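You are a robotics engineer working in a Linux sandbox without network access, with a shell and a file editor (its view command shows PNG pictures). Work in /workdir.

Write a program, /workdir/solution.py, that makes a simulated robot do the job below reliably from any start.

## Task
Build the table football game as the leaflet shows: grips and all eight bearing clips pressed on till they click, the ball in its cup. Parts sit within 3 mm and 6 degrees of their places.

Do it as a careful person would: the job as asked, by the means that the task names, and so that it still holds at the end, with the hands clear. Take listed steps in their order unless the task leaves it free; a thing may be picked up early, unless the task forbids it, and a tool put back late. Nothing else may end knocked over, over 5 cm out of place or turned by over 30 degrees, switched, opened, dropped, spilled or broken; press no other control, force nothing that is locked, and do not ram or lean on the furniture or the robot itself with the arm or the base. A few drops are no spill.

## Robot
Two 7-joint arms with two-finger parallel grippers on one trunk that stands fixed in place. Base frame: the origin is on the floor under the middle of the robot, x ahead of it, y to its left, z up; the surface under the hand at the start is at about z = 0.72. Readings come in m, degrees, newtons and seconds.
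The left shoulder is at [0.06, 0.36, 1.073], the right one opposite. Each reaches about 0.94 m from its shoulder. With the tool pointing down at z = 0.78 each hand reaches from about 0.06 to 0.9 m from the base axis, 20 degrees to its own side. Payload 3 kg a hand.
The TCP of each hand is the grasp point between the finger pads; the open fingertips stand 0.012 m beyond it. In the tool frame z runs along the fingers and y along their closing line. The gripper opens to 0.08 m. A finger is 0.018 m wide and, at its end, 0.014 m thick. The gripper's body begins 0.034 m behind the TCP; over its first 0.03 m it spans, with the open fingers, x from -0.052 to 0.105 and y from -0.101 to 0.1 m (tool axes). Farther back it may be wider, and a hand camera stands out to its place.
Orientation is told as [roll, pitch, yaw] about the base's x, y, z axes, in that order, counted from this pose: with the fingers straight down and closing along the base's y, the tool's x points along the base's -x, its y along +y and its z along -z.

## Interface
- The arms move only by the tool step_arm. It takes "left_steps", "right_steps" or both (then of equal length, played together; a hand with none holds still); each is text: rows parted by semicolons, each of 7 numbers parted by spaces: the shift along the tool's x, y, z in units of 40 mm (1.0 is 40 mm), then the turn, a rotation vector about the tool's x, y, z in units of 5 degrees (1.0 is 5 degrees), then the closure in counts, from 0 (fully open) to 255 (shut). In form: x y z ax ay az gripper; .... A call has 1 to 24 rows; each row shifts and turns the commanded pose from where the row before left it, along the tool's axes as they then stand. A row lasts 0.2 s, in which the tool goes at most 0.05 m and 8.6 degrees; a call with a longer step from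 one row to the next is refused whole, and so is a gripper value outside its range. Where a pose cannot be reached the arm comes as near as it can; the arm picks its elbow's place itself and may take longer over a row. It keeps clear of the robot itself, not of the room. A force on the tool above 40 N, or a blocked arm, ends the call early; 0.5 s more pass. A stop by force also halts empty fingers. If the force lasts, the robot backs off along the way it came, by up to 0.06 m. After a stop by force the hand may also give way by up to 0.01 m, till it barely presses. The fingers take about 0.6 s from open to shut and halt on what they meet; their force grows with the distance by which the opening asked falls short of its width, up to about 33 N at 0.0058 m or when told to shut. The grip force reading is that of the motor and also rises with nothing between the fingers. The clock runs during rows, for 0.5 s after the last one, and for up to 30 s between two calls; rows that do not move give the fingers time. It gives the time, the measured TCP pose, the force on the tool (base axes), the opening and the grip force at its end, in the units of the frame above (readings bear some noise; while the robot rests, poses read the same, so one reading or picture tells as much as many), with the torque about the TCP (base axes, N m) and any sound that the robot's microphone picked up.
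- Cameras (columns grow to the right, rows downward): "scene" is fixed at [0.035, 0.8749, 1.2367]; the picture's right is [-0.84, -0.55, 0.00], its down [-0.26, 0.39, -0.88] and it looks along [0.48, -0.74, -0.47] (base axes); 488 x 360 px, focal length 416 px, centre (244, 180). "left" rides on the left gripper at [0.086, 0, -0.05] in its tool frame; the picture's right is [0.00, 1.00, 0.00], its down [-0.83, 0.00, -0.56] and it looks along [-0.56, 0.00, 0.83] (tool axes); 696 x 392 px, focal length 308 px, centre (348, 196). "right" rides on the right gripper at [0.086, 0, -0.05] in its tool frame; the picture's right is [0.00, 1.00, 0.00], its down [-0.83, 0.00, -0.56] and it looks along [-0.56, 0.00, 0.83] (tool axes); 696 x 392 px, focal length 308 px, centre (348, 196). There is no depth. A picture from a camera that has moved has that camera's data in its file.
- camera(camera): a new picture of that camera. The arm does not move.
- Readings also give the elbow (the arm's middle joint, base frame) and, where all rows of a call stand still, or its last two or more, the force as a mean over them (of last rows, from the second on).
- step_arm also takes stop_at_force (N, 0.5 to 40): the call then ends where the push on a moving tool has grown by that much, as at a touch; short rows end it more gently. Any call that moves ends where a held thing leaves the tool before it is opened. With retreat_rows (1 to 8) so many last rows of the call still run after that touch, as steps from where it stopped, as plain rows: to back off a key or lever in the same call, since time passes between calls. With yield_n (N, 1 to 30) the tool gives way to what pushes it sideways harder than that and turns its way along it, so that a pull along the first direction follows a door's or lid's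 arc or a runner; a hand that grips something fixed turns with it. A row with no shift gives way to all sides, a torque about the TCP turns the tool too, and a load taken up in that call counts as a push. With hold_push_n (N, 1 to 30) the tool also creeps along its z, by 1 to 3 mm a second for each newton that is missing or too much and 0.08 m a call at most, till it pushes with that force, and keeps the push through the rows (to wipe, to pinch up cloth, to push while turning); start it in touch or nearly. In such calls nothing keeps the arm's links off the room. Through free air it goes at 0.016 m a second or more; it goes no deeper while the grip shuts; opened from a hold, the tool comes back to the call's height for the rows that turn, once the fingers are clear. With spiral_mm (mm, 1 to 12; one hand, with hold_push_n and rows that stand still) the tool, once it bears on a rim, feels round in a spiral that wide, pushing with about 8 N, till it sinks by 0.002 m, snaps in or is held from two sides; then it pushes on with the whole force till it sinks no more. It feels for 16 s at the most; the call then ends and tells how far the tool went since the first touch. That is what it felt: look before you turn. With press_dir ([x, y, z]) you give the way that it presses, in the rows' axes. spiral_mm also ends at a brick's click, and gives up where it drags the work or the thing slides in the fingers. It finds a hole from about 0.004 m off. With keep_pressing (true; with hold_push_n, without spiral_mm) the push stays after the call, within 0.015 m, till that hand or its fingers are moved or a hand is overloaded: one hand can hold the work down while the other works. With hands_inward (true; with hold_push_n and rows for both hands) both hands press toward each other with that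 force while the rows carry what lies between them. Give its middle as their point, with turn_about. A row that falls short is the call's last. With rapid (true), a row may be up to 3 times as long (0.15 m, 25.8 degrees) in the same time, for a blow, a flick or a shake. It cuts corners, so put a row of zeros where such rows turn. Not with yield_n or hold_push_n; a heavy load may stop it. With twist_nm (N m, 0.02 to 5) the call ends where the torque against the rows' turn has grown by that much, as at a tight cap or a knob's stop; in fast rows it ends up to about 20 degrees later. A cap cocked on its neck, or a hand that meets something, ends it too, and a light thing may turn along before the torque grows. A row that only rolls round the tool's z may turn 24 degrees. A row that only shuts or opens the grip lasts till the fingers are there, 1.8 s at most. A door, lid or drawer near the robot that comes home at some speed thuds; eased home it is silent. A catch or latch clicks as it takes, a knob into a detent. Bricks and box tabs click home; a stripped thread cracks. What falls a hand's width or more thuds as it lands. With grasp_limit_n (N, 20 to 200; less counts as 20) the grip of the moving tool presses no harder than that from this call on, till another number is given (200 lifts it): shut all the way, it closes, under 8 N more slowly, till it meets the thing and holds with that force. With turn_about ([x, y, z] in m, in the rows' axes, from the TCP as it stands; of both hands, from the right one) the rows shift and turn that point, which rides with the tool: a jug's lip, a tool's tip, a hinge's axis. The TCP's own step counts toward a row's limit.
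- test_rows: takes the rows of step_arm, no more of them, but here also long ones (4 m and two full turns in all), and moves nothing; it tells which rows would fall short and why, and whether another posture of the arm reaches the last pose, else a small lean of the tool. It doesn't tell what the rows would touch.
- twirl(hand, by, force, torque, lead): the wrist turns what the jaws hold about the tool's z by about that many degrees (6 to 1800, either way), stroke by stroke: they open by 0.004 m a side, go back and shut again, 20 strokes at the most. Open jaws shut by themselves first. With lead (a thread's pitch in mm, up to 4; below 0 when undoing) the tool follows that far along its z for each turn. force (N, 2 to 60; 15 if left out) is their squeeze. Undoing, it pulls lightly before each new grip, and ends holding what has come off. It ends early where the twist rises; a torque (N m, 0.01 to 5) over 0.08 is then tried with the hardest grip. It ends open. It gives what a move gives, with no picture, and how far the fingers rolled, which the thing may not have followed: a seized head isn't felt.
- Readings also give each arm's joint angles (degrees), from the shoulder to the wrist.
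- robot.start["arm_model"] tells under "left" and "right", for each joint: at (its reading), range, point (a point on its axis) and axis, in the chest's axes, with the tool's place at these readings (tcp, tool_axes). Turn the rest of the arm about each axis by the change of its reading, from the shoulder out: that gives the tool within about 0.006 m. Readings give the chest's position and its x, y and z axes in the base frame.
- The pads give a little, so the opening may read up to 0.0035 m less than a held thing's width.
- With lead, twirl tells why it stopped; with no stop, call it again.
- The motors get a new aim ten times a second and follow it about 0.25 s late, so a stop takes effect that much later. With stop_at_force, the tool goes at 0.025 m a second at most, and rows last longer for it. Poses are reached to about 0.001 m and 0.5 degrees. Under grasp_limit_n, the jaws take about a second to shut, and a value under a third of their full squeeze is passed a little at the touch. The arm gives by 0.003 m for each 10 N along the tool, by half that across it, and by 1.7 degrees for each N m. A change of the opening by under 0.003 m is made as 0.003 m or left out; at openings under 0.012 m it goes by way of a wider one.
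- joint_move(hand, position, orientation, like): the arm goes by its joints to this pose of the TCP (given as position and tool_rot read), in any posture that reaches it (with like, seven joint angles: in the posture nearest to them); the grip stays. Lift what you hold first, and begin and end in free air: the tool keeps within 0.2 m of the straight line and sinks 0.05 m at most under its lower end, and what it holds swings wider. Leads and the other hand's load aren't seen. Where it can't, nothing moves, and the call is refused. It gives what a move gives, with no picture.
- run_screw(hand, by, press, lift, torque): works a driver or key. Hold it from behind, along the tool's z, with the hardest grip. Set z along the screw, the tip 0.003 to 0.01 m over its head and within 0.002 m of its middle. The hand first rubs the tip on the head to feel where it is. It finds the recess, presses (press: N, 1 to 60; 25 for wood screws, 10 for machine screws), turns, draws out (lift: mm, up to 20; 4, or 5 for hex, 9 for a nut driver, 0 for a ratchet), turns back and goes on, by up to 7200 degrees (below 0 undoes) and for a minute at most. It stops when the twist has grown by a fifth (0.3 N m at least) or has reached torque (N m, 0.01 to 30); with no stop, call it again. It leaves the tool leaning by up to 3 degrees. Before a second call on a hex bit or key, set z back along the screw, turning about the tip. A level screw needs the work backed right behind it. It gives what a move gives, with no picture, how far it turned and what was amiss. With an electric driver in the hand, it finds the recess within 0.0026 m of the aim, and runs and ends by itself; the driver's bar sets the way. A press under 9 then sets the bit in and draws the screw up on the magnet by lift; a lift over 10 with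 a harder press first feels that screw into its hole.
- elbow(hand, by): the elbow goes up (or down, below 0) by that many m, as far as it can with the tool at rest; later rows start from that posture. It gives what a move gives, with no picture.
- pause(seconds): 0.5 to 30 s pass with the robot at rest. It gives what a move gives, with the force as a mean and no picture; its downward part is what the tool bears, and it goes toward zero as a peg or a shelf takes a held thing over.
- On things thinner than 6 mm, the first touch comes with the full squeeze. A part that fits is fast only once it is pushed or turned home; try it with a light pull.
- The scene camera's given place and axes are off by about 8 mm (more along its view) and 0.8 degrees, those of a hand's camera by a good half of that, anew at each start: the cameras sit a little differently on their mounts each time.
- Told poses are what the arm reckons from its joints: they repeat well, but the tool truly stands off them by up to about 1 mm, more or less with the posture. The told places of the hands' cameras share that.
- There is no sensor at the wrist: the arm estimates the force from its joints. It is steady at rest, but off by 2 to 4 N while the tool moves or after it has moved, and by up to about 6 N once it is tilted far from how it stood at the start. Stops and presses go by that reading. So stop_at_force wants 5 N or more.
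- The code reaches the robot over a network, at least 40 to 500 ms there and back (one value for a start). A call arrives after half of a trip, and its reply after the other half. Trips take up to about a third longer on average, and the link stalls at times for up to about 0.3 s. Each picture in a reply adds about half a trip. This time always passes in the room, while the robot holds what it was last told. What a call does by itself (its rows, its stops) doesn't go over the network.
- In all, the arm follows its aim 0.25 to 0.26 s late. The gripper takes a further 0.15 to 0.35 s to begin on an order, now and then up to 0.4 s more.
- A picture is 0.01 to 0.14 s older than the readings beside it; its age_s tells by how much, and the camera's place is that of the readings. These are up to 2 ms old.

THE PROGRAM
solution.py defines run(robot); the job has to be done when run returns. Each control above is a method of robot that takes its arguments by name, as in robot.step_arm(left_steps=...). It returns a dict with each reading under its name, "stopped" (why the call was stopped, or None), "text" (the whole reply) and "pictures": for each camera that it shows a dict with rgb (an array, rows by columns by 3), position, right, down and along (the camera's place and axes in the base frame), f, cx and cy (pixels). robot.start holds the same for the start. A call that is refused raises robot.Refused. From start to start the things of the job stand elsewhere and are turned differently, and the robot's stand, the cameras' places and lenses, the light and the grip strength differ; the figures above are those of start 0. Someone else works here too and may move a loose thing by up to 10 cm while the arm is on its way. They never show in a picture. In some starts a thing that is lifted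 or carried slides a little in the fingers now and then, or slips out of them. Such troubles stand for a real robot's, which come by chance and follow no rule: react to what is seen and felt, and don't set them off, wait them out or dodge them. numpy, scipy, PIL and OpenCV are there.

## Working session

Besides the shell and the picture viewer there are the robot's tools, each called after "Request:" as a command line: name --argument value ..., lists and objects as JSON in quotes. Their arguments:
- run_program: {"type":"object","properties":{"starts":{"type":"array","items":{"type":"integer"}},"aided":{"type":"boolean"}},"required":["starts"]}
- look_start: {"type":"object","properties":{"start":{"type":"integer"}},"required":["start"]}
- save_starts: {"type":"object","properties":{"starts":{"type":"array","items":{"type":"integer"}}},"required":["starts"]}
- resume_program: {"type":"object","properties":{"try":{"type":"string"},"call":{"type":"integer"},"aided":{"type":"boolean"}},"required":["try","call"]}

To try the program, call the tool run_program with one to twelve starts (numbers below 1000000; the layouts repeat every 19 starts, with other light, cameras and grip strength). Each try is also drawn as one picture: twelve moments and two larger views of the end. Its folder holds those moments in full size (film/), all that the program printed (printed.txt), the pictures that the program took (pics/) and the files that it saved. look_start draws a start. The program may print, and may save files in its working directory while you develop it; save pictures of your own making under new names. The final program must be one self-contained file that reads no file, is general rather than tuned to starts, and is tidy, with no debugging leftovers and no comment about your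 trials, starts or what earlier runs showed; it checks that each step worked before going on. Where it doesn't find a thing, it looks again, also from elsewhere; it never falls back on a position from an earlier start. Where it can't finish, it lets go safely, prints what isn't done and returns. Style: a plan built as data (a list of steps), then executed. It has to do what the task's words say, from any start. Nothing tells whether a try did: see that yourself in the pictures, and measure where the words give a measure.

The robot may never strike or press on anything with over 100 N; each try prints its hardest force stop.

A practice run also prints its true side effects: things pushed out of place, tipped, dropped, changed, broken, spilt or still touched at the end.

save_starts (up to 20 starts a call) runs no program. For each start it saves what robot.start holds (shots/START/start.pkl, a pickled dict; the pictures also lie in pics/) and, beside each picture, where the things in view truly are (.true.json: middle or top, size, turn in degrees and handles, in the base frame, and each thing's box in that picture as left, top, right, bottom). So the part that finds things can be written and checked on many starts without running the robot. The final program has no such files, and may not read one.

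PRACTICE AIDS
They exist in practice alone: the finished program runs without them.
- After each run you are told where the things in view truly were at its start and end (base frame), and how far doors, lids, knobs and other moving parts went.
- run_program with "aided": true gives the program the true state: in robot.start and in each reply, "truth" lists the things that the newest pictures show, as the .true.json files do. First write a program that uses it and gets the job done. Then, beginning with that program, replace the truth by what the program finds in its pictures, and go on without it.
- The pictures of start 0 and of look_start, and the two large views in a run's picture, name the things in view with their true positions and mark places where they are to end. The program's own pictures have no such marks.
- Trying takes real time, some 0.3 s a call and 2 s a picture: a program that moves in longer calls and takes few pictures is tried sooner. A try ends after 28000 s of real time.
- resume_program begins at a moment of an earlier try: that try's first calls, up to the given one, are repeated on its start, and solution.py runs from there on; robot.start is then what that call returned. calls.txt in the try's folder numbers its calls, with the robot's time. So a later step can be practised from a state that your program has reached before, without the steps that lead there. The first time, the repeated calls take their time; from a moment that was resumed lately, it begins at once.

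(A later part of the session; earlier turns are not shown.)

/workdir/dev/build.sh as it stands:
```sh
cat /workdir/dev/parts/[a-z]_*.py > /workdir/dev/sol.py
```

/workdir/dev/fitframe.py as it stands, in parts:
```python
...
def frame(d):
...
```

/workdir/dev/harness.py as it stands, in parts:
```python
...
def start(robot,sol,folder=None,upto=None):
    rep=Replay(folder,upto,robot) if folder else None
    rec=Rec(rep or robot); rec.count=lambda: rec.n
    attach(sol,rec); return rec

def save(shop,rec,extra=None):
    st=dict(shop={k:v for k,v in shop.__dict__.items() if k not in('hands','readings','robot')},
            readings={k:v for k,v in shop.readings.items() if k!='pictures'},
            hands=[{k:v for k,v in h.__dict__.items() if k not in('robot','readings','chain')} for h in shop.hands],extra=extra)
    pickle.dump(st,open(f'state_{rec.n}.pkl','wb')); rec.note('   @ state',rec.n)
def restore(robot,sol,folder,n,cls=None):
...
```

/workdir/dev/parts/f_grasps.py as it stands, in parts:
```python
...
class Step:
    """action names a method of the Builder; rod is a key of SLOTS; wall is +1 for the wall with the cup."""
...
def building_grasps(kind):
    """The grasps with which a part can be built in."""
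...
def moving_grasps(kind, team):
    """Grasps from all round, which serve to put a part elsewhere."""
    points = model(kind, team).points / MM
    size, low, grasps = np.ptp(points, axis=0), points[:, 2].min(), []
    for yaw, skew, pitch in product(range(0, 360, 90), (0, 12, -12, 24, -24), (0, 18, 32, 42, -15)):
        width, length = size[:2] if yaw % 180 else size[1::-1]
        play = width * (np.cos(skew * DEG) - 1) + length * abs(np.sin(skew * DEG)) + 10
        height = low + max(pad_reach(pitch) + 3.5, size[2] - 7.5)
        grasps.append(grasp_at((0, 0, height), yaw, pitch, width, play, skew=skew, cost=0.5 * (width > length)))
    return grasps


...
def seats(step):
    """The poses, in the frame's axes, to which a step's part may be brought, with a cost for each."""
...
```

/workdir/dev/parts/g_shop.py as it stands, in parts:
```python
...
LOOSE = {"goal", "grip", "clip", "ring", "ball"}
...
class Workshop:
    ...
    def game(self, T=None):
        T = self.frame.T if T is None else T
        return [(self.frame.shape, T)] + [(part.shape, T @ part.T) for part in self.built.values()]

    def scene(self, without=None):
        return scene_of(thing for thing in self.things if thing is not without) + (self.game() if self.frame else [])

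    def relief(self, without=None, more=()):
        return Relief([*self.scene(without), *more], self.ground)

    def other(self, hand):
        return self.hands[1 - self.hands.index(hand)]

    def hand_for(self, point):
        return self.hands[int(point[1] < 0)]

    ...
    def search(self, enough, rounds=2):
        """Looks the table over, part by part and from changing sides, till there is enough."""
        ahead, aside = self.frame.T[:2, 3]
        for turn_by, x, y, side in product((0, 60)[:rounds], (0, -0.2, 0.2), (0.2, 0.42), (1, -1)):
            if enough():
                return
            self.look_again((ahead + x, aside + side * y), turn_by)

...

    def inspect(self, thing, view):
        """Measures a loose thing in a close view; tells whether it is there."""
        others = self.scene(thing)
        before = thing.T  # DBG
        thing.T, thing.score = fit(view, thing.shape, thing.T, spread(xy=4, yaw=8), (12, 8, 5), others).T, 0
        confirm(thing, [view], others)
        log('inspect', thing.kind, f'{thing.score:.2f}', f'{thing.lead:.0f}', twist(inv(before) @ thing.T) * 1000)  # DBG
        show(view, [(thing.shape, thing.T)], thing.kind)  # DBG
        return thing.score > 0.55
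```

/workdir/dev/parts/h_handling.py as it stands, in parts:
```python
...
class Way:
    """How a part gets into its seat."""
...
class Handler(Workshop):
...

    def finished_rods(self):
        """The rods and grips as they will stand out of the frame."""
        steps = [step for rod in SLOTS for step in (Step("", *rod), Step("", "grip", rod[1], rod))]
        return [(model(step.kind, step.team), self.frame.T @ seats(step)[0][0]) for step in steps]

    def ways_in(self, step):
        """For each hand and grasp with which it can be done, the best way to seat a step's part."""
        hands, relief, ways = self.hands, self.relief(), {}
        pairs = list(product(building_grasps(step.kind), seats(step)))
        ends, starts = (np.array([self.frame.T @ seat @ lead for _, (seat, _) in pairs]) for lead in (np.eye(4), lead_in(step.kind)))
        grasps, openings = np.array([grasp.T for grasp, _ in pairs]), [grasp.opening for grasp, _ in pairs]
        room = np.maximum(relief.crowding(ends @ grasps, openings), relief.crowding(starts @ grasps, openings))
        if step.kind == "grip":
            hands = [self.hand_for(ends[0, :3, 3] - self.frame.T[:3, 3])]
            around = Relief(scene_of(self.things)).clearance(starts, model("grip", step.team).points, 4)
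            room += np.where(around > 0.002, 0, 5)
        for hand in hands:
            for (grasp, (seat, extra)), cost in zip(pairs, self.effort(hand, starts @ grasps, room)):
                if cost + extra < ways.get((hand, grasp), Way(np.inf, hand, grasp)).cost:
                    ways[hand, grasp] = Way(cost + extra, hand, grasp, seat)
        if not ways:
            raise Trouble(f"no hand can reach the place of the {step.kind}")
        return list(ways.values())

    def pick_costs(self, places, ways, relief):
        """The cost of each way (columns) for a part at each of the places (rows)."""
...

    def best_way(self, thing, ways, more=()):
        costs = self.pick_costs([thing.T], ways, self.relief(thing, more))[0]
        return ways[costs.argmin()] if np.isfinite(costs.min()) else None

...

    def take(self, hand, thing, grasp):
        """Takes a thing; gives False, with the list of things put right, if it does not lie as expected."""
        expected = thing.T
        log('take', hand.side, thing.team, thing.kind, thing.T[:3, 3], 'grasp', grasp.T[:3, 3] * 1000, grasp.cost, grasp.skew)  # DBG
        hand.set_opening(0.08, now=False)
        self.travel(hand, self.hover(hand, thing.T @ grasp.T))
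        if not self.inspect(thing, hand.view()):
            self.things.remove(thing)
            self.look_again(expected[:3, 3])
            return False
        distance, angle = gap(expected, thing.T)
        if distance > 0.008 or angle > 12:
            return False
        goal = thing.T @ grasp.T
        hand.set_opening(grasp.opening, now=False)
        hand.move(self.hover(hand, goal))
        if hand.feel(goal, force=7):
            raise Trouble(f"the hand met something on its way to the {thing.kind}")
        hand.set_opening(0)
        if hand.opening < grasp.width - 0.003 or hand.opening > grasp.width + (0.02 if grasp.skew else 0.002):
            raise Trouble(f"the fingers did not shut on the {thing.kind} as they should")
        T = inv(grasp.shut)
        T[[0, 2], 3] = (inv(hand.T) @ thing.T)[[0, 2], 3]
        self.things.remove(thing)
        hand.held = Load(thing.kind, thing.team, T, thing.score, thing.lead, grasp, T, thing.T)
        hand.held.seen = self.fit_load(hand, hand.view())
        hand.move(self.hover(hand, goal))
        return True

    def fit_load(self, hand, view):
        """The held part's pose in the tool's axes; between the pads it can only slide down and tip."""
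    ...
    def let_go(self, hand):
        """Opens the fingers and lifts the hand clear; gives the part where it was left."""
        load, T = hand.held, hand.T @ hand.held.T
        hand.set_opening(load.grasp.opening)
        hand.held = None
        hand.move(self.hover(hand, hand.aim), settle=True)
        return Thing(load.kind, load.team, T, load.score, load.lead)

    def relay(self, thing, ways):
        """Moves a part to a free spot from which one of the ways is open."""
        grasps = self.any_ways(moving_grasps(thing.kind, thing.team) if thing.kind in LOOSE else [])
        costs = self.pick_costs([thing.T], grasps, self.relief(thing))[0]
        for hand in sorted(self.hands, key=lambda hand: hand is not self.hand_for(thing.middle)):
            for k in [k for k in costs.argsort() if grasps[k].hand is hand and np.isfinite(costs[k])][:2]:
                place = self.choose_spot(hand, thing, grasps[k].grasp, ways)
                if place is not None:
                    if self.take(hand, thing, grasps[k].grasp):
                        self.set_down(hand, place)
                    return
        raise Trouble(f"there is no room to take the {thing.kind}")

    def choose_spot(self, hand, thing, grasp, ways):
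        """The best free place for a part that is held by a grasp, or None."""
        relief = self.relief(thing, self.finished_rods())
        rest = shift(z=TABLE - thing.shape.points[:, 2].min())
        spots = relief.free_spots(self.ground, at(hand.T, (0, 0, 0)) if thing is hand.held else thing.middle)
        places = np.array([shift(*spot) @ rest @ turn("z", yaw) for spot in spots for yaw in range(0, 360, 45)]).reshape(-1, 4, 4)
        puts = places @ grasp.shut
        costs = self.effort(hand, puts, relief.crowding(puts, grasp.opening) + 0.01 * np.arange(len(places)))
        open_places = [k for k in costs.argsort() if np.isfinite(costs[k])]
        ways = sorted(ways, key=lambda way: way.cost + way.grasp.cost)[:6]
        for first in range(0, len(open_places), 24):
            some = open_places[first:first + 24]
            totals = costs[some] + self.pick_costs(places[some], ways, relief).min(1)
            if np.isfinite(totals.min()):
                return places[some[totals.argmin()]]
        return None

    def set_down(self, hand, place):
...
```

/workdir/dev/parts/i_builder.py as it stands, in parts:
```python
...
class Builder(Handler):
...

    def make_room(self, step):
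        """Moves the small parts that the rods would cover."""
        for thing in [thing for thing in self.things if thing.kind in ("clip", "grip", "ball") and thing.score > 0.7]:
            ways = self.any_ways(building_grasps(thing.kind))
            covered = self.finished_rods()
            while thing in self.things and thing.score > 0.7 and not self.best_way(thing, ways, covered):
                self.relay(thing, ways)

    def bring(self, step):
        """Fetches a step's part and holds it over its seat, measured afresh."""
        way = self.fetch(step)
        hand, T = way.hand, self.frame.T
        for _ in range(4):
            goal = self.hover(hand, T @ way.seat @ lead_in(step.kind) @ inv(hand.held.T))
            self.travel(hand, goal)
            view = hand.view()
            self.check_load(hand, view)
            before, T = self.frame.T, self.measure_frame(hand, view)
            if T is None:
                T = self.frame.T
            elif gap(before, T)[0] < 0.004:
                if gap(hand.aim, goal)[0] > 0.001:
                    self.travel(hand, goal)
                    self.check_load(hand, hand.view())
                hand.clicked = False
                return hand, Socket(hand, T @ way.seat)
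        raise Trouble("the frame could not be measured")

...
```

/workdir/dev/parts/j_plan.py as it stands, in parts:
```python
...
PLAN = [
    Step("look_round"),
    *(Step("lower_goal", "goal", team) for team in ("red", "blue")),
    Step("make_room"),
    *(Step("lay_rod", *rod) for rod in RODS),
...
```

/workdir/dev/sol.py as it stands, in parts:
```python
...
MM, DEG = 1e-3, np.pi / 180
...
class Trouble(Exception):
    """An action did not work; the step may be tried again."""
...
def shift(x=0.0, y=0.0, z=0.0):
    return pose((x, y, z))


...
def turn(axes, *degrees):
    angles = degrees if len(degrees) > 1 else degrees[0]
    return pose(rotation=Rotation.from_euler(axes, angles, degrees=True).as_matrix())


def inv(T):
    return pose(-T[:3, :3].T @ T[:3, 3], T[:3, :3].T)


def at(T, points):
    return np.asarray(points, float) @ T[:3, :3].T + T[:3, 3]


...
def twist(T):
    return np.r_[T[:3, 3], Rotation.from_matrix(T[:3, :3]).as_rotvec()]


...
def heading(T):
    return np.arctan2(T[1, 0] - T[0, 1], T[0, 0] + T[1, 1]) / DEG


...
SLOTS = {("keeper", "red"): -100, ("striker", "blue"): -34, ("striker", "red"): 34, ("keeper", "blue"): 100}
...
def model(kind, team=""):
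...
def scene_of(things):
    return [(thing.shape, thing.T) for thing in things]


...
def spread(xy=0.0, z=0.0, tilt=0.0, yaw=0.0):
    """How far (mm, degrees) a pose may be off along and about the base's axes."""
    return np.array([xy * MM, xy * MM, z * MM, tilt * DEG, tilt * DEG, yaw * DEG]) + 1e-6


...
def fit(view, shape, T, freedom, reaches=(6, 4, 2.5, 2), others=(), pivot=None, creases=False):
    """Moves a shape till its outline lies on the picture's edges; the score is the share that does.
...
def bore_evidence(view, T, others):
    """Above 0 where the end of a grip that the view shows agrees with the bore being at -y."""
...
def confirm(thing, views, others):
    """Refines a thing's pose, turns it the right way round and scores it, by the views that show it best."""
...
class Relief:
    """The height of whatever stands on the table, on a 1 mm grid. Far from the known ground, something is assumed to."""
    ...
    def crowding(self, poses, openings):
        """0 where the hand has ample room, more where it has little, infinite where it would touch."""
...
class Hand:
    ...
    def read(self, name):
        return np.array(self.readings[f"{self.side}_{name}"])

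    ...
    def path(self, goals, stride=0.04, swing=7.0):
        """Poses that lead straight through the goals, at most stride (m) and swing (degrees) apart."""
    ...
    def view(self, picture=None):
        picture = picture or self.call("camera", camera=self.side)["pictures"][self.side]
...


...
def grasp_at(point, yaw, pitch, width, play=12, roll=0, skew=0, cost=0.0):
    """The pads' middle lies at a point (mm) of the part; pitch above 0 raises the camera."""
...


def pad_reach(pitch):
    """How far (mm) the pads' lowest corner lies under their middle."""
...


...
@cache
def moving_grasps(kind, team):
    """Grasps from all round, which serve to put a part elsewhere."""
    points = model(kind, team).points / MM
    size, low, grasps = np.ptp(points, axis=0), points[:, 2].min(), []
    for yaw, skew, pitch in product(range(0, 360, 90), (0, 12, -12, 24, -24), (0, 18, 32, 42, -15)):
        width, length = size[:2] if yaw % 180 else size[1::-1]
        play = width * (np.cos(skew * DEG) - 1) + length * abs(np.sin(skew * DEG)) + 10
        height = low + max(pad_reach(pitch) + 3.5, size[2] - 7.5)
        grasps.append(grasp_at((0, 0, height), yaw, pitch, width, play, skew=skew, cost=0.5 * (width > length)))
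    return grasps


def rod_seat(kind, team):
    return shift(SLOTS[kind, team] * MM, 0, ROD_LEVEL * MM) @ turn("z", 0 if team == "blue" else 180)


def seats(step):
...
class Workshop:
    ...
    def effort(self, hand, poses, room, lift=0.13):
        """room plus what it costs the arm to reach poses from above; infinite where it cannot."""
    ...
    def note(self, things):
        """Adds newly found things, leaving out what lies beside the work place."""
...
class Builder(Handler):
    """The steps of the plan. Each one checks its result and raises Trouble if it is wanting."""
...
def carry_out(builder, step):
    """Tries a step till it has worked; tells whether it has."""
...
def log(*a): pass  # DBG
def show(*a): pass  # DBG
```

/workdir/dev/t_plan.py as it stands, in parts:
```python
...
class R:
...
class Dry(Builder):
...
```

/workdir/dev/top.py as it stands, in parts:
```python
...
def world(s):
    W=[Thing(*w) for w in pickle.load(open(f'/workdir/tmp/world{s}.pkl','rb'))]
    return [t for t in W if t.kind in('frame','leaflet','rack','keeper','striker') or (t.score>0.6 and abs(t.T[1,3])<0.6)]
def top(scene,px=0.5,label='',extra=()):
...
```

```bash
cd /workdir; export OMP_NUM_THREADS=1 OPENBLAS_NUM_THREADS=1; python - <<'E'
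def sub(p,old,new):
    s=open(p).read(); assert s.count(old)==1,(p,old,s.count(old)); open(p,'w').write(s.replace(old,new))
def cut(p,start,end,new):
    s=open(p).read(); a=s.index(start); b=s.index(end,a) if end else len(s); open(p,'w').write(s[:a]+new+s[b:])
P='dev/parts/'
sub(P+'f_grasps.py','(0, 12, -12, 24, -24), (0, 18, 32, 42, -15)','(0, 11, -11, 22, -22, 33, -33, 45), (0, 18, 30, 42, -15)')
sub(P+'g_shop.py','''        return Relief([*self.scene(without), *more], self.ground)
''','''        ground = self.ground if without is None else np.vstack([self.ground, without.middle])
        return Relief([*self.scene(without), *more], ground)
''')
cut(P+'g_shop.py','    def inspect',None,'''    def inspect(self, thing, view):
        """Measures a loose thing in a close view; tells whether it is there and is what it was taken for."""
        others = self.scene(thing)
        before = thing.T  # DBG

        def rough(shape, yaw):
            return fit(view, shape, thing.T @ turn("z", yaw), spread(xy=4, yaw=10), (12, 8, 5, 3, 2), others)

        best = rough(thing.shape, 0)
        if best.score < 0.8 and thing.kind in LOOSE:
            best = max(best, *(rough(thing.shape, yaw) for yaw in (20, -20, 45, -45, 90)), key=lambda result: result.score)
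        if thing.kind == "clip" and rough(model("ring"), 0).score > best.score:
            thing.kind = "ring"
        thing.T, thing.score = best.T, 0
        confirm(thing, [view], others)
        log('inspect', thing.kind, f'{thing.score:.2f}', f'{thing.lead:.0f}', twist(inv(before) @ thing.T) * 1000)  # DBG
        show(view, [(thing.shape, thing.T)], thing.kind)  # DBG
        return thing.score > 0.55


''')
cut(P+'h_handling.py','    def finished_rods','    def ways_in','''    def to_come(self):
        """The goals, rods and grips as they will stand in the frame."""
        steps = [step for rod in SLOTS for step in (Step("", *rod), Step("", "grip", rod[1], rod), Step("", "goal", rod[1]))]
        return [(model(step.kind, step.team), self.frame.T @ seats(step)[0][0]) for step in steps]

''')
cut(P+'h_handling.py','    def best_way','    def take','''    def best_way(self, thing, ways, relief):
        costs = self.pick_costs([thing.T], ways, relief)[0]
        return ways[costs.argmin()] if np.isfinite(costs.min()) else None

    def any_ways(self, grasps):
        return [Way(0, hand, grasp) for hand, grasp in product(self.hands, grasps)]

    def fetch(self, step):
        """Takes a part for a step, after moving it to a better spot if need be; gives its way in."""
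        for _ in range(8):
            self.search(lambda: self.stock(step.kind, step.team))
            seat, ways = (self.frame.T @ seats(step)[0][0])[:3, 3], self.ways_in(step)
            stock = sorted(self.stock(step.kind, step.team),
                           key=lambda thing: np.linalg.norm(thing.middle - seat) + 3 * max(0, 0.75 - thing.score))
            if not stock:
                raise Trouble(f"no {step.kind} is to be seen")
            for thing in stock:
                way = self.best_way(thing, ways, self.relief(thing))
                if way and self.take(way.hand, thing, way.grasp):
                    return way
                if way:
                    break
            else:
                if not any(self.relay(thing, ways) for thing in stock):
                    raise Trouble(f"there is no room to take the {step.kind}")
        raise Trouble(f"the {step.kind} could not be taken")

''')
sub(P+'h_handling.py','''        expected = thing.T
''','''        kind, expected = thing.kind, thing.T
''')
sub(P+'h_handling.py','''        if distance > 0.008 or angle > 12:''','''        if distance > 0.008 or angle > 12 or thing.kind != kind:''')
sub(P+'h_handling.py','''        hand.held.seen = self.fit_load(hand, hand.view())
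''','''        view = hand.view()
        hand.held.seen = self.fit_load(hand, view)
        if kind == "grip":
            hand.held.lead += 2 * bore_evidence(view, hand.T @ hand.held.seen, [])
            log('bore', thing.lead, hand.held.lead)  # DBG
            if hand.held.lead < 0:
                self.things.append(self.let_go(hand))
                confirm(self.things[-1], [], [])
                return False
''')
cut(P+'h_handling.py','    def relay','    def choose_spot','''    def relay(self, thing, ways):
        """Sets about moving a part to a free spot from which one of the ways is open; False if there is no room for that."""
        grasps = self.any_ways(moving_grasps(thing.kind, thing.team) if thing.kind in LOOSE else [])
        costs = self.pick_costs([thing.T], grasps, self.relief(thing))[0]
        for hand in sorted(self.hands, key=lambda hand: hand is not self.hand_for(thing.middle)):
            for k in [k for k in costs.argsort() if grasps[k].hand is hand and np.isfinite(costs[k])][:2]:
                place = self.choose_spot(hand, thing, grasps[k].grasp, ways)
                if place is not None:
                    if self.take(hand, thing, grasps[k].grasp):
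                        self.set_down(hand, place)
                    return True
        return False

''')
sub(P+'h_handling.py','''relief = self.relief(thing, self.finished_rods())''','''relief = Relief(self.scene(thing) + self.to_come(), self.ground)''')
cut(P+'i_builder.py','    def make_room','    def bring','''    def make_room(self, step):
        """Moves the small parts that would be hard to get at once goals and rods are in."""
        for thing in [thing for thing in self.things if thing.kind in ("clip", "grip", "ball")]:
            ways = self.any_ways(building_grasps(thing.kind))
            for _ in range(3):
                fixed = [other for other in self.things if other.kind in ("rack", "leaflet", "ring")]
                relief = Relief(scene_of(fixed) + self.game() + self.to_come(), np.vstack([self.ground, thing.middle]))
                if thing not in self.stock(thing.kind, thing.team) or thing.kind == "ring" or self.best_way(thing, ways, relief) or not self.relay(thing, ways):
                    break

''')
sub(P+'j_plan.py','''    Step("look_round"),
''','''    Step("look_round"),
    Step("make_room"),
''')
sub(P+'g_shop.py','''    def relief(self, without=None, more=()):''','''    def relief(self, without=None):''')
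sub(P+'g_shop.py','''Relief([*self.scene(without), *more], ground)''','''Relief(self.scene(without), ground)''')
sub('dev/top.py','t.score>0.6','t.score>0.56')
E
sh dev/build.sh; time python dev/t_plan.py
```

```text
0: 7s <gr0.8> <cl4.0> <cl2.2> go2.2/0.1 cl3.4/0.0 <gr1.8> gr2.6/0.4
1: 6s <cl2.2> <cl0.3> <ba1.0>
2: 7s <cl1.9> <cl3.1> <cl2.4> <cl1.4> <go1.7>
3: 6s <gr3.0> <cl0.0> <cl1.5>
4: 6s <gr6.8> <cl0.3> <cl0.3> go2.2/0.1 gr3.0/0.4
5: 6s <gr1.6> <cl2.8> <cl1.8> go2.2/0.0
6: 6s <gr2.4> <cl2.6> <go0.3> [no clip is to be seen] [no clip is to be seen]
7: 7s <cl2.1> <cl2.3> <cl1.8> <cl3.9>
8: 6s <cl4.2> go2.4/0.3
9: 6s <cl1.7> cl2.4/0.0 [there is no room to take the clip]
10: 6s <cl1.6> <cl1.2> cl2.2/0.4 gr2.7/3.3
11: 10s <gr0.5> <cl0.5> <cl2.6> <cl0.3> <ba1.1> <gr0.7> gr2.4/0.0 <gr0.8> gr2.3/0.1 <gr0.4>
12: 10s <gr3.2> <gr1.8> <cl0.8> <cl2.5> <cl2.3> <cl1.2> <ba1.8> cl2.8/0.0 <cl2.4> <gr0.6>
13: 8s <gr0.3> <cl1.3> <cl1.5> go2.2/0.0 <cl1.7> [there is no room to take the clip]
14: 8s <gr1.2> <cl0.0> <cl1.5> <cl1.3> <cl1.7> cl2.5/0.0
15: 7s <cl0.3> <cl0.9> <cl1.6> <cl2.1> go2.2/0.7 cl3.8/0.0 ba4.0/0.3
16: 6s <gr1.4> <gr2.0> go3.0/0.4 [no clip is to be seen]
17: 7s <cl3.1> <go2.8> <gr0.5>
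18: 7s <cl0.3> <cl1.3> <cl1.9> <cl0.8>
real	1m8.983s
user	2m9.199s
sys	0m4.042s
```

```bash
cd /workdir; export OMP_NUM_THREADS=1 OPENBLAS_NUM_THREADS=1; cat > tmp/diag2.py <<'E'
import sys; sys.path.insert(0,'/workdir/dev')
from t_plan import *
for n,p in ((9,(0.733,-0.119)),(13,(0.731,-0.153)),(8,(0.827,-0.154)),(7,(0.631,0.209)),(2,(0.772,0.041))):
    W=world(n)
    shop=Dry(R(n)); shop.frame=W[0]; shop.things=[t for t in W[1:] if t.kind not in LOOSE]; shop.note([t for t in W[1:] if t.kind in LOOSE])
    thing=min(shop.things,key=lambda t:np.linalg.norm(t.T[:2,3]-p))
    rel=shop.relief(thing)
    opts=[];poses=[];op=[]
    for yaw,skew,pitch,dx,dy,up in product(range(0,360,90),(0,11,-11,22,-22,33,-33,45),(0,10,18,25,32,42,50,-15),(0,7,-7),(0,22,-22),(0,6)):
        size=np.array([26,18.8,18]); width, length = size[:2] if yaw % 180 else size[1::-1]
        play = width * (np.cos(skew * DEG) - 1) + length * abs(np.sin(skew * DEG)) + 10+2*abs(dy)
        g=grasp_at((0,0,pad_reach(pitch)+3.5+up),yaw,pitch,width,play,skew=skew)
        T=thing.T@turn('z',yaw+skew)@shift(dx*MM,dy*MM)@turn('z',-yaw-skew)@g.T
        opts.append((yaw,skew,pitch,dx,dy,up)); poses.append(T); op.append(g.opening)
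    t0=time.time(); c=rel.crowding(np.array(poses),op); ok=np.flatnonzero(np.isfinite(c))
    print(n,thing.T[:2,3],heading(thing.T),len(ok),time.time()-t0)
    ok=sorted(ok,key=lambda k:(c[k],sum(np.abs(opts[k][3:]))))
    e=np.minimum(*[shop.effort(h,np.array(poses)[ok],c[ok]) for h in shop.hands]) if ok else []
    print([(opts[k],round(c[k],1),round(x,1)) for k,x in zip(ok,e)][:14])
E
time python tmp/diag2.py | sed 's/np.float64//g'
```

```text
9 [ 0.733 -0.119] 130.10539026790508 8 0.5378439426422119
[((180, -33, 0, 0, 0, 6), (1.3), (1.3)), ((90, 45, 0, -7, 0, 6), (1.3), (1.5)), ((90, 45, 0, 0, -22, 6), (1.3), (1.5)), ((180, -33, 0, 0, 22, 6), (1.3), (1.3)), ((90, 45, 0, -7, -22, 0), (1.3), (1.5)), ((90, 45, 0, -7, 22, 6), (1.3), (1.5)), ((90, 45, 0, -7, -22, 6), (1.3), (1.5)), ((180, -33, 0, 7, 22, 6), (1.3), (1.3))]
13 [ 0.731 -0.153] 173.7773548508298 13 0.3575284481048584
[((90, 0, 0, -7, 0, 6), (1.3), (1.5)), ((90, 11, 0, -7, 0, 6), (1.3), (1.3)), ((90, 22, 0, -7, 0, 6), (1.3), (1.3)), ((270, 0, 0, -7, 0, 6), (1.3), (1.3)), ((270, 11, 0, -7, 0, 6), (1.3), (1.3)), ((270, -11, 0, -7, 0, 6), (1.3), (1.3)), ((270, 22, 0, -7, 0, 6), (1.3), (1.3)), ((90, 0, 0, 0, -22, 6), (1.3), (1.5)), ((270, 22, 0, 0, 22, 6), (1.3), (1.3)), ((90, 0, 0, -7, -22, 6), (1.3), (1.5)), ((90, 11, 0, -7, -22, 6), (1.3), (1.3)), ((270, 11, 0, -7, 22, 6), (1.3), (1.3)), ((270, 22, 0, -7, 22, 6), (1.3), (1.3))]
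8 [ 0.827 -0.154] 41.151622473230056 34 0.34707021713256836
[((270, 33, 10, 0, 0, 0), (0.3), (inf)), ((270, 33, 10, 0, 0, 6), (0.3), (inf)), ((270, 33, 0, 7, 0, 0), (0.3), (inf)), ((270, 33, 0, 7, 0, 6), (0.3), (inf)), ((270, 33, 18, -7, 0, 6), (0.3), (inf)), ((270, 33, 10, 0, -22, 0), (0.3), (inf)), ((270, 33, 10, 0, -22, 6), (0.3), (inf)), ((270, 33, 0, 7, -22, 0), (0.3), (0.3)), ((270, 33, 18, -7, -22, 0), (0.3), (inf)), ((270, 33, 0, 7, -22, 6), (0.3), (0.3)), ((270, 33, 10, 7, -22, 6), (0.3), (inf)), ((270, 33, 18, -7, -22, 6), (0.3), (inf)), ((270, 45, 10, 7, -22, 6), (0.3), (inf)), ((270, 45, 18, 0, 0, 0), (1.3), (inf))]
7 [0.631 0.209] 124.4854850357439 21 0.4605686664581299
[((0, -33, 0, 0, -22, 0), (0.3), (0.4)), ((0, -33, 0, 0, -22, 6), (0.3), (0.4)), ((0, -33, 0, -7, -22, 0), (0.3), (0.4)), ((0, -33, 0, -7, -22, 6), (0.3), (0.4)), ((0, -22, 0, 0, 0, 6), (1.3), (1.6)), ((0, -22, 10, -7, 0, 6), (1.3), (1.4)), ((0, -33, 0, -7, 0, 6), (1.3), (1.4)), ((0, -22, 10, 0, -22, 6), (1.3), (1.4)), ((0, -33, 10, 0, -22, 6), (1.3), (1.3)), ((270, 33, 10, 0, 22, 6), (1.3), (1.3)), ((180, -22, 0, -7, 22, 0), (1.3), (1.3)), ((180, -33, 0, -7, 22, 0), (1.3), (1.3)), ((0, -22, 10, -7, -22, 6), (1.3), (1.4)), ((0, -33, 0, -7, 22, 6), (1.3), (1.4))]
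2 [0.772 0.041] 100.95968572303215 33 0.34356141090393066
[((270, -11, -15, 0, -22, 6), (0.3), (0.3)), ((270, -11, 0, -7, -22, 0), (0.3), (0.3)), ((270, -11, 0, -7, -22, 6), (0.3), (0.3)), ((270, 0, -15, 0, 0, 0), (1.3), (1.3)), ((270, 0, 0, 0, 0, 6), (1.3), (1.3)), ((270, 0, -15, 0, 0, 6), (1.3), (1.3)), ((270, 0, 0, -7, 0, 0), (1.3), (1.3)), ((270, 0, 0, 7, 0, 6), (1.3), (1.3)), ((270, 0, 0, -7, 0, 6), (1.3), (1.3)), ((270, 0, 10, -7, 0, 6), (1.3), (inf)), ((270, 11, 0, -7, 0, 6), (1.3), (1.3)), ((270, -11, 10, -7, 0, 6), (1.3), (inf)), ((270, -22, 10, -7, 0, 6), (1.3), (inf)), ((270, -33, 10, -7, 0, 6), (1.3), (inf))]
real	0m4.246s
user	0m3.768s
sys	0m0.459s
```

```bash
cd /workdir; export OMP_NUM_THREADS=1 OPENBLAS_NUM_THREADS=1; cat > dev/ed.py <<'E'
P='/workdir/dev/parts/'
import glob
def _p(p): return glob.glob(P+p+'_*.py')[0] if len(p)==1 else p
def sub(p,old,new):
    p=_p(p); s=open(p).read(); assert s.count(old)==1,(p,old,s.count(old)); open(p,'w').write(s.replace(old,new))
def cut(p,start,end,new):
    p=_p(p); s=open(p).read(); a=s.index(start); b=s.index(end,a) if end else len(s); open(p,'w').write(s[:a]+new+s[b:])
E
python - <<'E'
import sys; sys.path.insert(0,'/workdir/dev')
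from ed import *
cut('f','@cache\ndef moving_grasps','def rod_seat','''@cache
def moving_grasps(kind, team):
    """Grasps from all round, also askew, off the middle and shallow, which serve to put a part elsewhere."""
    points = model(kind, team).points / MM
    size, low, grasps = np.ptp(points, axis=0), points[:, 2].min(), []
    off_middle = (0, 3, -3) if kind == "ball" else (0, 7, -7)
    for yaw, skew, pitch, aside, up in product(range(0, 360, 90), (0, 11, -11, 22, -22, 33, -33, 45),
                                               (0, 10, 20, 30, 42, -15), off_middle, (0, 5)):
        width, length = size[:2] if yaw % 180 else size[1::-1]
        play = width * (np.cos(skew * DEG) - 1) + length * abs(np.sin(skew * DEG)) + 10
        point = at(turn("z", yaw + skew), (aside, 0, low + max(pad_reach(pitch) + 3.5, size[2] - 7.5) + up))
        grasps.append(grasp_at(point, yaw, pitch, width, play, skew=skew, cost=0.5 * (width > length) + (abs(aside) + up) / 8))
    return grasps


''')
cut('h','    def relay','    def choose_spot','''    def relay(self, thing, ways):
        """Sets about moving a part to a free spot from which one of the ways is open; False if there is no room for that."""
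        if thing.kind not in LOOSE:
            return False
        grasps, relief = moving_grasps(thing.kind, thing.team), self.relief(thing)
        room = relief.crowding(thing.T @ [grasp.T for grasp in grasps], [grasp.opening for grasp in grasps])
        picks = self.any_ways([grasps[k] for k in np.argsort(room + [grasp.cost for grasp in grasps])[:100]])
        costs = self.pick_costs([thing.T], picks, relief)[0]
        for hand in sorted(self.hands, key=lambda hand: hand is not self.hand_for(thing.middle)):
            for grasp in [picks[k].grasp for k in costs.argsort() if picks[k].hand is hand and np.isfinite(costs[k])][:2]:
                place = self.choose_spot(hand, thing, grasp, ways)
                if place is not None:
                    if self.take(hand, thing, grasp):
                        self.set_down(hand, place)
                    return True
        return False

''')
E
sh dev/build.sh; time python dev/t_plan.py
```

```text
0: 9s <gr0.8> <cl1.9> <cl2.2> go2.2/0.1 cl3.4/0.0 <gr1.8> gr2.6/0.4
1: 8s <cl2.2> <cl0.3> <ba1.0>
2: 9s <cl1.9> <cl2.9> <cl2.4> <cl1.4> <go1.7>
3: 8s <gr2.1> <cl0.0> <cl1.5>
4: 8s <gr3.7> <cl0.3> <cl0.3> go2.2/0.1 gr3.0/0.4
5: 7s <gr1.2> <cl1.6> <cl1.8> go2.2/0.0
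6: 7s <gr1.6> <cl2.6> <go0.3> [no clip is to be seen] [no clip is to be seen]
7: 7s <cl1.8> <cl2.3> <cl1.8> <cl3.1>
8: 7s <cl3.2> go2.4/0.3
9: 6s <cl3.3> <cl1.7> cl2.4/0.0
10: 7s <cl1.6> <cl1.2> cl2.2/0.4 gr2.7/3.3
11: 11s <gr0.5> <cl0.5> <cl1.8> <cl0.3> <ba0.7> <gr0.7> gr2.4/0.0 <gr0.8> gr2.3/0.1 <gr0.4>
12: 11s <gr2.8> <gr1.7> <cl0.8> <cl2.4> <cl1.9> <cl1.2> <cl1.9> <ba1.1> cl2.8/0.0 <gr0.3>
13: 9s <gr0.3> <cl1.3> <cl3.3> <cl2.3> <cl2.4> go2.2/0.0
14: 10s <gr1.2> <cl0.0> <cl2.4> <cl1.6> <cl1.3> cl2.5/0.0
15: 9s <cl0.3> <cl0.7> <cl1.4> <cl2.2> go2.2/0.7 cl3.8/0.0 ba4.0/0.3
16: 8s <gr1.2> <gr1.7> go3.0/0.4 [no clip is to be seen]
17: 8s <cl1.9> <go2.2> <gr0.5>
18: 9s <cl0.3> <cl1.3> <cl1.8> <cl0.8>
real	1m22.715s
user	2m34.141s
sys	0m2.851s
```

```bash
cd /workdir; cat > dev/drive.py <<'E'
"""dev only: runs the plan with a trace, saving the state before each step"""
import sys,os,time,traceback,shutil,importlib.util
os.environ['OMP_NUM_THREADS']=os.environ['OPENBLAS_NUM_THREADS']='1'
sys.path.insert(0,'/workdir/dev')
import cv2; cv2.setNumThreads(1)
import sol,harness
def drive(robot,resume=None,only=None,until=None):
    shutil.copy('/workdir/dev/sol.py','sol_used.py')
    if resume: shop,rec,first=harness.restore(robot,sol,*resume,sol.Builder)
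    else:
        rec=harness.start(robot,sol); shop=sol.Builder(rec); first=0
    t0=time.time()
    try:
        for k,step in enumerate(sol.PLAN):
            if k<first or (only and k not in only): continue
            if until is not None and k>=until: break
            if k: harness.save(shop,rec,k)
            rec.note('   ## STEP',k,step,f'cpu{time.process_time():.0f} real{time.time()-t0:.0f}')
            if not sol.carry_out(shop,step):
                print('GAVE UP at',k,step); break
        else: print('built')
    except Exception:
        print(''.join(traceback.format_exc().splitlines(True)[-7:])); rec.note(traceback.format_exc())
    harness.save(shop,rec,k)
    print(f'calls {rec.n} t {shop.readings["t"]:.0f} cpu {time.process_time():.0f} real {time.time()-t0:.0f}')
E
cat > solution.py <<'E'
import sys; sys.path.insert(0,'/workdir/dev')
from drive import drive
def run(robot): drive(robot)
E
```

```text
(no output)
```

Request:
run_program --starts '[0]' --aided true

```text
start 0: the program crashed; ended at 81 s after 48 calls; force stops 0; side effects: none; picture: runs/018_start0/film.png
truly, at the start (base frame, m): table football frame middle [0.498, 0.045, 0.763], turned -91.0 degrees; keeper rod middle [0.54, -0.338, 0.763], turned 90.0 degrees; striker rod middle [0.6, -0.338, 0.763], turned -90.0 degrees; red goal middle [0.587, -0.155, 0.744], turned 88.0 degrees; striker rod middle [0.54, 0.358, 0.763], turned 90.0 degrees; keeper rod middle [0.6, 0.358, 0.763], turned -90.0 degrees; blue goal middle [0.391, 0.344, 0.744], turned 151.0 degrees; game ball middle [0.695, 0.374, 0.73], turned 124.0 degrees; rod grip middle [0.448, -0.315, 0.73], turned 137.0 degrees; rod grip middle [0.32, -0.267, 0.73], turned 157.0 degrees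; bearing clip middle [0.428, -0.203, 0.729], turned -38.0 degrees; bearing clip middle [0.482, -0.132, 0.729], turned 164.0 degrees; bearing clip middle [0.396, -0.283, 0.729], turned -104.0 degrees; bearing clip middle [0.488, -0.389, 0.729], turned -61.0 degrees; rod grip middle [0.453, 0.271, 0.73], turned -61.0 degrees; rod grip middle [0.427, 0.448, 0.73], turned -55.0 degrees
truly, at the end (base frame, m): table football frame middle [0.498, 0.045, 0.763], turned -91.0 degrees; keeper rod middle [0.54, -0.338, 0.763], turned 90.0 degrees; striker rod middle [0.6, -0.338, 0.763], turned -90.0 degrees; red goal middle [0.587, -0.155, 0.744], turned 88.0 degrees; striker rod middle [0.54, 0.358, 0.763], turned 90.0 degrees; keeper rod middle [0.6, 0.358, 0.763], turned -90.0 degrees; blue goal middle [0.391, 0.344, 0.744], turned 151.0 degrees; game ball middle [0.695, 0.374, 0.73], turned 124.0 degrees; rod grip middle [0.448, -0.315, 0.73], turned 137.0 degrees; rod grip middle [0.32, -0.267, 0.73], turned 157.0 degrees; bearing clip middle [0.428, -0.203, 0.729], turned -38.0 degrees; bearing clip middle [0.482, -0.132, 0.729], turned 164.0 degrees; bearing clip middle [0.396, -0.283, 0.729], turned -104.0 degrees; bearing clip middle [0.488, -0.389, 0.729], turned -61.0 degrees; rod grip middle [0.453, 0.271, 0.73], turned -61.0 degrees; rod grip middle [0.427, 0.448, 0.73], turned -55.0 degrees
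  File "/workdir/dev/drive.py", line 17, in drive
    if k: harness.save(shop,rec,k)
          ~~~~~~~~~~~~^^^^^^^^^^^^
  File "/workdir/dev/harness.py", line 70, in save
    pickle.dump(st,open(f'state_{rec.n}.pkl','wb')); rec.note('   @ state',rec.n)
    ~~~~~~~~~~~^^^^^^^^^^^^^^^^^^^^^^^^^^^^^^^^^^^^
TypeError: cannot pickle 'TextIOWrapper' instances

Traceback (most recent call last):
  File "solution.py", line 3, in run
    def run(robot): drive(robot)
                    ~~~~~^^^^^^^
  File "/workdir/dev/drive.py", line 24, in drive
    harness.save(shop,rec,k)
    ~~~~~~~~~~~~^^^^^^^^^^^^
  File "/workdir/dev/harness.py", line 70, in save
    pickle.dump(st,open(f'state_{rec.n}.pkl','wb')); rec.note('   @ state',rec.n)
    ~~~~~~~~~~~^^^^^^^^^^^^^^^^^^^^^^^^^^^^^^^^^^^^
TypeError: cannot pickle 'TextIOWrapper' instances
```

```bash
cd /workdir; sed -i "s/if k not in('hands','readings','robot')}/if k not in('hands','readings','robot','last_trip','bad_trips')}/" dev/harness.py; grep '#' runs/018_start0/trace.txt | cut -c1-600
```

```text
   ## STEP 0 look round cpu0 real0
   # calibrated left 4 [4.55, -1.39, 1.47, -1.7, -0.89, -1.75] [0.4985, 0.0415, 0.72] -0.8398 1.7246
   # calibrated right 4 [-3.45, -2.79, 6.41, 0.83, 4.24, 9.14] [0.4975, 0.0413, 0.7201] -1.1574 2.3667
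   # noted rgrip:0.91@318,-266 rgrip:0.94@449,-315 rgoal:0.87@587,-154 bgoal:0.92@391,345 bgrip:0.65@427,447 bgrip:0.95@454,271 clip:0.87@298,346 clip:0.90@347,229 ring:0.69@355,435 clip:0.94@376,518 clip:0.87@673,220 clip:0.51@693,-80 clip:0.90@394,-283 clip:0.90@427,-203 clip:0.90@481,-131 clip:0.87@487,-388 ball:0.76@696,374
   # noted 
```

Request:
run_program --starts '[0]' --aided true

```text
start 0: the program ran to its end; ended at 1931 s after 1095 calls; force stops 0; side effects: none; picture: runs/019_start0/film.png
truly, at the start (base frame, m): table football frame middle [0.498, 0.045, 0.763], turned -91.0 degrees; keeper rod middle [0.54, -0.338, 0.763], turned 90.0 degrees; striker rod middle [0.6, -0.338, 0.763], turned -90.0 degrees; red goal middle [0.587, -0.155, 0.744], turned 88.0 degrees; striker rod middle [0.54, 0.358, 0.763], turned 90.0 degrees; keeper rod middle [0.6, 0.358, 0.763], turned -90.0 degrees; blue goal middle [0.391, 0.344, 0.744], turned 151.0 degrees; game ball middle [0.695, 0.374, 0.73], turned 124.0 degrees; rod grip middle [0.448, -0.315, 0.73], turned 137.0 degrees; rod grip middle [0.32, -0.267, 0.73], turned 157.0 degrees; bearing clip middle [0.428, -0.203, 0.729], turned -38.0 degrees; bearing clip middle [0.482, -0.132, 0.729], turned 164.0 degrees; bearing clip middle [0.396, -0.283, 0.729], turned -104.0 degrees; bearing clip middle [0.488, -0.389, 0.729], turned -61.0 degrees; rod grip middle [0.453, 0.271, 0.73], turned -61.0 degrees; rod grip middle [0.427, 0.448, 0.73], turned -55.0 degrees
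truly, at the end (base frame, m): table football frame middle [0.498, 0.045, 0.763], turned -91.0 degrees; keeper rod middle [0.54, -0.338, 0.763], turned 90.0 degrees; striker rod middle [0.6, -0.338, 0.763], turned -90.0 degrees; red goal middle [0.348, 0.044, 0.759], turned 89.0 degrees; striker rod middle [0.54, 0.358, 0.763], turned 90.0 degrees; keeper rod middle [0.6, 0.358, 0.763], turned -90.0 degrees; blue goal middle [0.627, -0.114, 0.736], turned 92.0 degrees; game ball middle [0.695, 0.374, 0.73], turned 124.0 degrees; rod grip middle [0.448, -0.315, 0.73], turned 137.0 degrees; rod grip middle [0.32, -0.267, 0.73], turned 157.0 degrees; bearing clip middle [0.428, -0.203, 0.729], turned -38.0 degrees; bearing clip middle [0.441, -0.25, 0.729], turned 90.0 degrees; bearing clip middle [0.396, -0.283, 0.729], turned -104.0 degrees; bearing clip middle [0.488, -0.389, 0.729], turned -61.0 degrees; rod grip middle [0.32, -0.181, 0.73], turned 2.0 degrees; rod grip middle [0.427, 0.448, 0.73], turned -55.0 degrees
lower goal blue goal: the goal does not go in
lower goal blue goal: the left arm was stopped: stopped (left hand): the held thing left the tool; the commanded pose is now the measured one
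lower goal blue goal: the goal could not be taken
lower goal blue goal: the goal could not be taken
lower goal blue goal: the goal could not be taken
GAVE UP at 3 lower goal blue goal
calls 1095 t 1930 cpu 454 real 1421
```

```bash
cd /workdir; grep -n -E '#|^[0-9]+ .*(stopped|heard)' runs/019_start0/trace.txt | cut -c1-220 | sed -n 5,110p
```

```text
53:   # noted 
55:   ## STEP 1 make room cpu23 real59
56:   # take left blue grip [0.4536, 0.271, 0.73] grasp [-0.0, 0.0, 5.5] 0.5 0
60:   # inspect grip 0.98 39 [0.2089, 0.1851, -0.0, -0.0, -0.0, 0.0444]
65:   # load grip 0.93 127 w55.4 [-0.01, -0.54, 3.53]
66:   # bore 38.7714 38.7714
68:   # set down grip [0.32, -0.18, 0.73] 90.0
73:61 step_arm {'stop_at_force': 6} t108.8 l p[320.1, -180.7, 735.7] r[-0.1, 0.1, 90.2] F[-1.7, 0.1, 1.2] w55.4 stopped in row 5 (left hand): the force on the tool changed by as much as was asked; the commanded pose now 
77:   # inspect grip 0.98 39 [-1.4, -0.85, -0.0, 0.0, -0.0, 5.47]
78:   # take left  clip [0.6727, 0.2211, 0.72] grasp [0.0, 0.0, 15.5] 0.94 -11
83:   # inspect clip 0.89 0 [-1.07, 0.86, -0.0, -0.0, -0.0, 11.42]
88:   # load clip 0.80 58 w25.7 [-0.077, 1.0571, 0.0]
90:   # set down clip [0.37, -0.23, 0.72] 45.0
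99:   # inspect clip 0.84 0 [0.56, -0.49, -0.0, -0.0, -0.0, 22.21]
100:   # take right  clip [0.6995, -0.0961, 0.72] grasp [0.0, 7.78, 17.42] 1.975 0
107:   # inspect clip 0.42 0 [0.15, 5.05, -0.0, 0.0, -0.0, -10.15]
115:   # noted 
116:   # take right  clip [0.4809, -0.1308, 0.72] grasp [-0.0, 0.0, 20.5] 0.625 0
120:   # inspect clip 0.78 0 [-1.56, -0.48, 0.0, -0.0, -0.0, -4.79]
125:   # load clip 0.60 73 w18.2 [-0.1954, -0.6095, -0.0]
127:   # set down clip [0.44, -0.25, 0.72] 0.0
132:107 step_arm {'stop_at_force': 6} t190.2 r p[440.0, -250.0, 739.9] r[0.0, 0.1, -0.1] F[-0.3, -0.3, 0.3] w18.2 stopped in row 5 (right hand): the force on the tool changed by as much as was asked; the commanded pose n
136:   # inspect clip 0.79 0 [-0.26, -0.4, -0.0, -0.0, 0.0, -31.59]
138:   ## STEP 2 lower goal red goal cpu31 real152
139:   # take right red goal [0.5863, -0.1539, 0.72] grasp [-11.0, 0.0, 50.0] 0.9 0
144:   # inspect goal 0.84 10214 [0.35, -0.64, -0.0, -0.0, 0.0, 3.12]
149:   # load goal 0.69 125 w57.4 [-0.22, 0.27, -6.29]
155:   # load goal 0.89 73 w57.4 [-0.08, -0.61, 7.21]
156:   # frame 0.85 638 [0.64, -0.66, 0.03, 0.77, -2.15, -0.29]
159:   # enter (1.3, 0) h4.5 [0.3387, -0.027]
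161:127 step_arm {'stop_at_force': 6} t219.3 r p[333.0, 44.2, 783.3] r[0.1, -7.0, -1.3] F[0.6, -1.0, -0.1] w57.4 stopped in row 3 (right hand): the force on the tool changed by as much as was asked; the commanded pose no
162:   # enter (-0.4, 0) h0.6 [-1.37, 0.05]
166:   # seated goal 0.17 4 [-0.2298, 0.5914, 0.0, -0.4216, -0.1641, -0.9591]
168:   ## STEP 3 lower goal blue goal cpu32 real175
169:   # take right blue goal [0.3909, 0.3442, 0.72] grasp [-8.0, -0.0, 47.0] 0.3 0
174:   # inspect goal 0.91 11258 [0.2, 0.75, -0.0, -0.0, -0.0, -1.95]
179:   # load goal 0.73 175 w57.8 [0.28, -0.97, -8.24]
185:   # load goal 0.94 183 w57.4 [-0.2, -1.47, 4.98]
186:   # frame 0.94 1000 [-0.78, 1.5, -0.12, 0.54, 1.72, 0.19]
188:145 step_arm {'stop_at_force': 6} t249.8 r p[657.3, 39.4, 838.2] r[0.2, -4.9, -1.1] F[0.9, -1.2, -0.3] w57.4 stopped in row 3 (right hand): the force on the tool changed by as much as was asked; the commanded pose no
189:   # enter (1.3, 0) h56.9 [1.0786, -0.4376]
192:148 step_arm {'stop_at_force': 6} t252.7 r p[657.5, 38.2, 837.9] r[0.1, -4.9, -1.1] F[0.8, 0.2, 0.5] w57.4 stopped in row 3 (right hand): the force on the tool changed by as much as was asked; the commanded pose now 
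193:   # enter (1.3, 1) h56.6 [0.8534, 0.8421]
196:151 step_arm {'stop_at_force': 6} t255.6 r p[657.3, 40.2, 838.0] r[0.2, -4.9, -1.1] F[1.0, -0.2, -0.9] w57.4 stopped in row 3 (right hand): the force on the tool changed by as much as was asked; the commanded pose no
197:   # enter (1.3, -1) h56.7 [1.09, -1.24]
200:154 step_arm {'stop_at_force': 6} t261.6 r p[655.7, 38.6, 789.4] r[0.1, -4.9, -1.1] F[-0.7, -1.8, 1.0] w57.4 stopped in row 18 (right hand): the force on the tool changed by as much as was asked; the commanded pose n
201:   # enter (2.6, 0) h8.1 [2.58, 0.51]
204:157 step_arm {'stop_at_force': 6} t264.7 r p[655.5, 37.5, 789.3] r[0.2, -5.0, -1.1] F[-0.1, -0.8, -0.1] w57.4 stopped in row 2 (right hand): the force on the tool changed by as much as was asked; the commanded pose n
205:   # enter (2.6, 1.8) h8.0 [2.67, 1.53]
208:160 step_arm {'stop_at_force': 6} t267.6 r p[655.0, 40.8, 789.0] r[0.1, -5.0, -1.0] F[1.0, -1.5, -1.2] w57.4 stopped in row 2 (right hand): the force on the tool changed by as much as was asked; the commanded pose no
209:   # enter (2.6, -1.8) h7.7 [3.24, -1.67]
212:163 step_arm {'stop_at_force': 6} t270.5 r p[654.2, 39.4, 789.1] r[0.2, -5.0, -1.1] F[0.8, 0.4, -0.1] w57.4 stopped in row 2 (right hand): the force on the tool changed by as much as was asked; the commanded pose now
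213:   # enter (4, 0) h7.8 [4.01, -0.35]
215:   # TROUBLE lower goal blue goal the goal does not go in
217:   # set down goal [0.64, -0.14, 0.72] -45.0
222:170 step_arm {'stop_at_force': 6} t287.3 r p[634.0, -134.6, 771.8] r[0.0, -4.9, 134.8] F[0.6, -1.2, 1.5] w57.4 stopped in row 5 (right hand): the force on the tool changed by as much as was asked; the commanded pose 
226:   # inspect goal 0.79 19620 [-3.51, -0.33, 0.0, 0.0, -0.0, -2.48]
236:   # noted 
237:   # take left blue goal [0.6384, -0.1375, 0.72] grasp [-8.0, -0.0, 47.0] 0.3 0
241:   # inspect goal 0.81 27208 [0.42, -0.13, 0.0, 0.0, 0.0, 6.07]
246:   # load goal 0.65 179 w57.8 [-0.34, -0.95, -7.34]
249:192 joint_move  t324.2 l p[641.2, -102.9, 869.5] r[-0.2, -0.1, 174.4] F[-1.0, 0.4, -0.7] w5.0 stopped (left hand): the held thing left the tool; the commanded pose is now the measured one heard=thud stopped (left han
250:   # TROUBLE lower goal blue goal the left arm was stopped: stopped (left hand): the held thing left the tool; the commanded pose is now the measured one
260:   # noted bgoal:0.60@630,-119
261:   # take right blue goal [0.6296, -0.1185, 0.72] grasp [-0.0, -0.0, 43.1] 0.0 0
265:   # inspect goal 0.48 330 [-2.6, 5.1, 0.0, 0.0, -0.0, 6.5]
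273:   # noted bgoal:0.51@625,-114
274:   # take right blue goal [0.6253, -0.1137, 0.72] grasp [-0.0, -0.0, 43.1] 0.0 0
278:   # inspect goal 0.49 249 [1.14, -0.15, -0.0, 0.0, -0.0, 8.65]
286:   # noted bgrip:0.58@624,-116
295:   # noted 
304:   # gone grip [0.6249, -0.1162, 0.73] 0.3171
305:   # noted bgoal:0.65@619,-115
306:   # take right blue goal [0.6193, -0.1154, 0.72] grasp [-0.0, -0.0, 43.1] 0.0 0
310:   # inspect goal 0.50 1679 [5.94, 1.91, -0.0, 0.0, 0.0, 30.33]
318:   # noted bgoal:0.56@625,-114 clip:0.53@507,-366
319:   # take right blue goal [0.6247, -0.1137, 0.72] grasp [-0.0, -0.0, 43.1] 0.0 0
323:   # inspect goal 0.50 949 [1.81, 0.19, -0.0, 0.0, 0.0, 1.81]
331:   # noted bgrip:0.57@624,-116
340:   # noted 
349:   # gone clip [0.5014, -0.3665, 0.72] 0.3788
350:   # noted bgrip:0.77@609,-116
359:   # noted 
368:   # noted clip:0.50@246,-260
377:   # noted clip:0.66@-22,284
386:   # gone clip [0.2435, -0.2594, 0.72] 0.0866
387:   # noted clip:0.52@237,-388
396:   # gone clip [-0.0224, 0.2836, 0.72] 0.0
397:   # noted 
406:   # gone clip [0.2372, -0.3882, 0.72] 0.0456
407:   # noted clip:0.50@-70,-382 clip:0.60@-170,-387
416:   # noted 
425:   # noted 
434:   # noted 
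443:   # gone grip [0.6341, -0.1153, 0.73] 0.2959
444:   # gone grip [0.6102, -0.1167, 0.73] 0.1519
445:   # noted bgrip:0.74@624,-137 clip:0.57@590,-102
454:   # noted clip:0.70@244,128
463:   # gone grip [0.6285, -0.1341, 0.73] 0.3088
464:   # gone clip [0.5986, -0.0957, 0.72] 0.2862
465:   # noted bgoal:0.58@620,-118
466:   # take right blue goal [0.6195, -0.1181, 0.72] grasp [-0.0, -0.0, 43.1] 0.0 0
470:   # inspect goal 0.49 1407 [6.29, 4.34, -0.0, 0.0, -0.0, 0.98]
478:   # noted bgoal:0.56@625,-114
479:   # take right blue goal [0.6246, -0.1139, 0.72] grasp [-0.0, -0.0, 43.1] 0.0 0
483:   # inspect goal 0.49 759 [1.92, 0.06, -0.0, 0.0, 0.0, -0.79]
```

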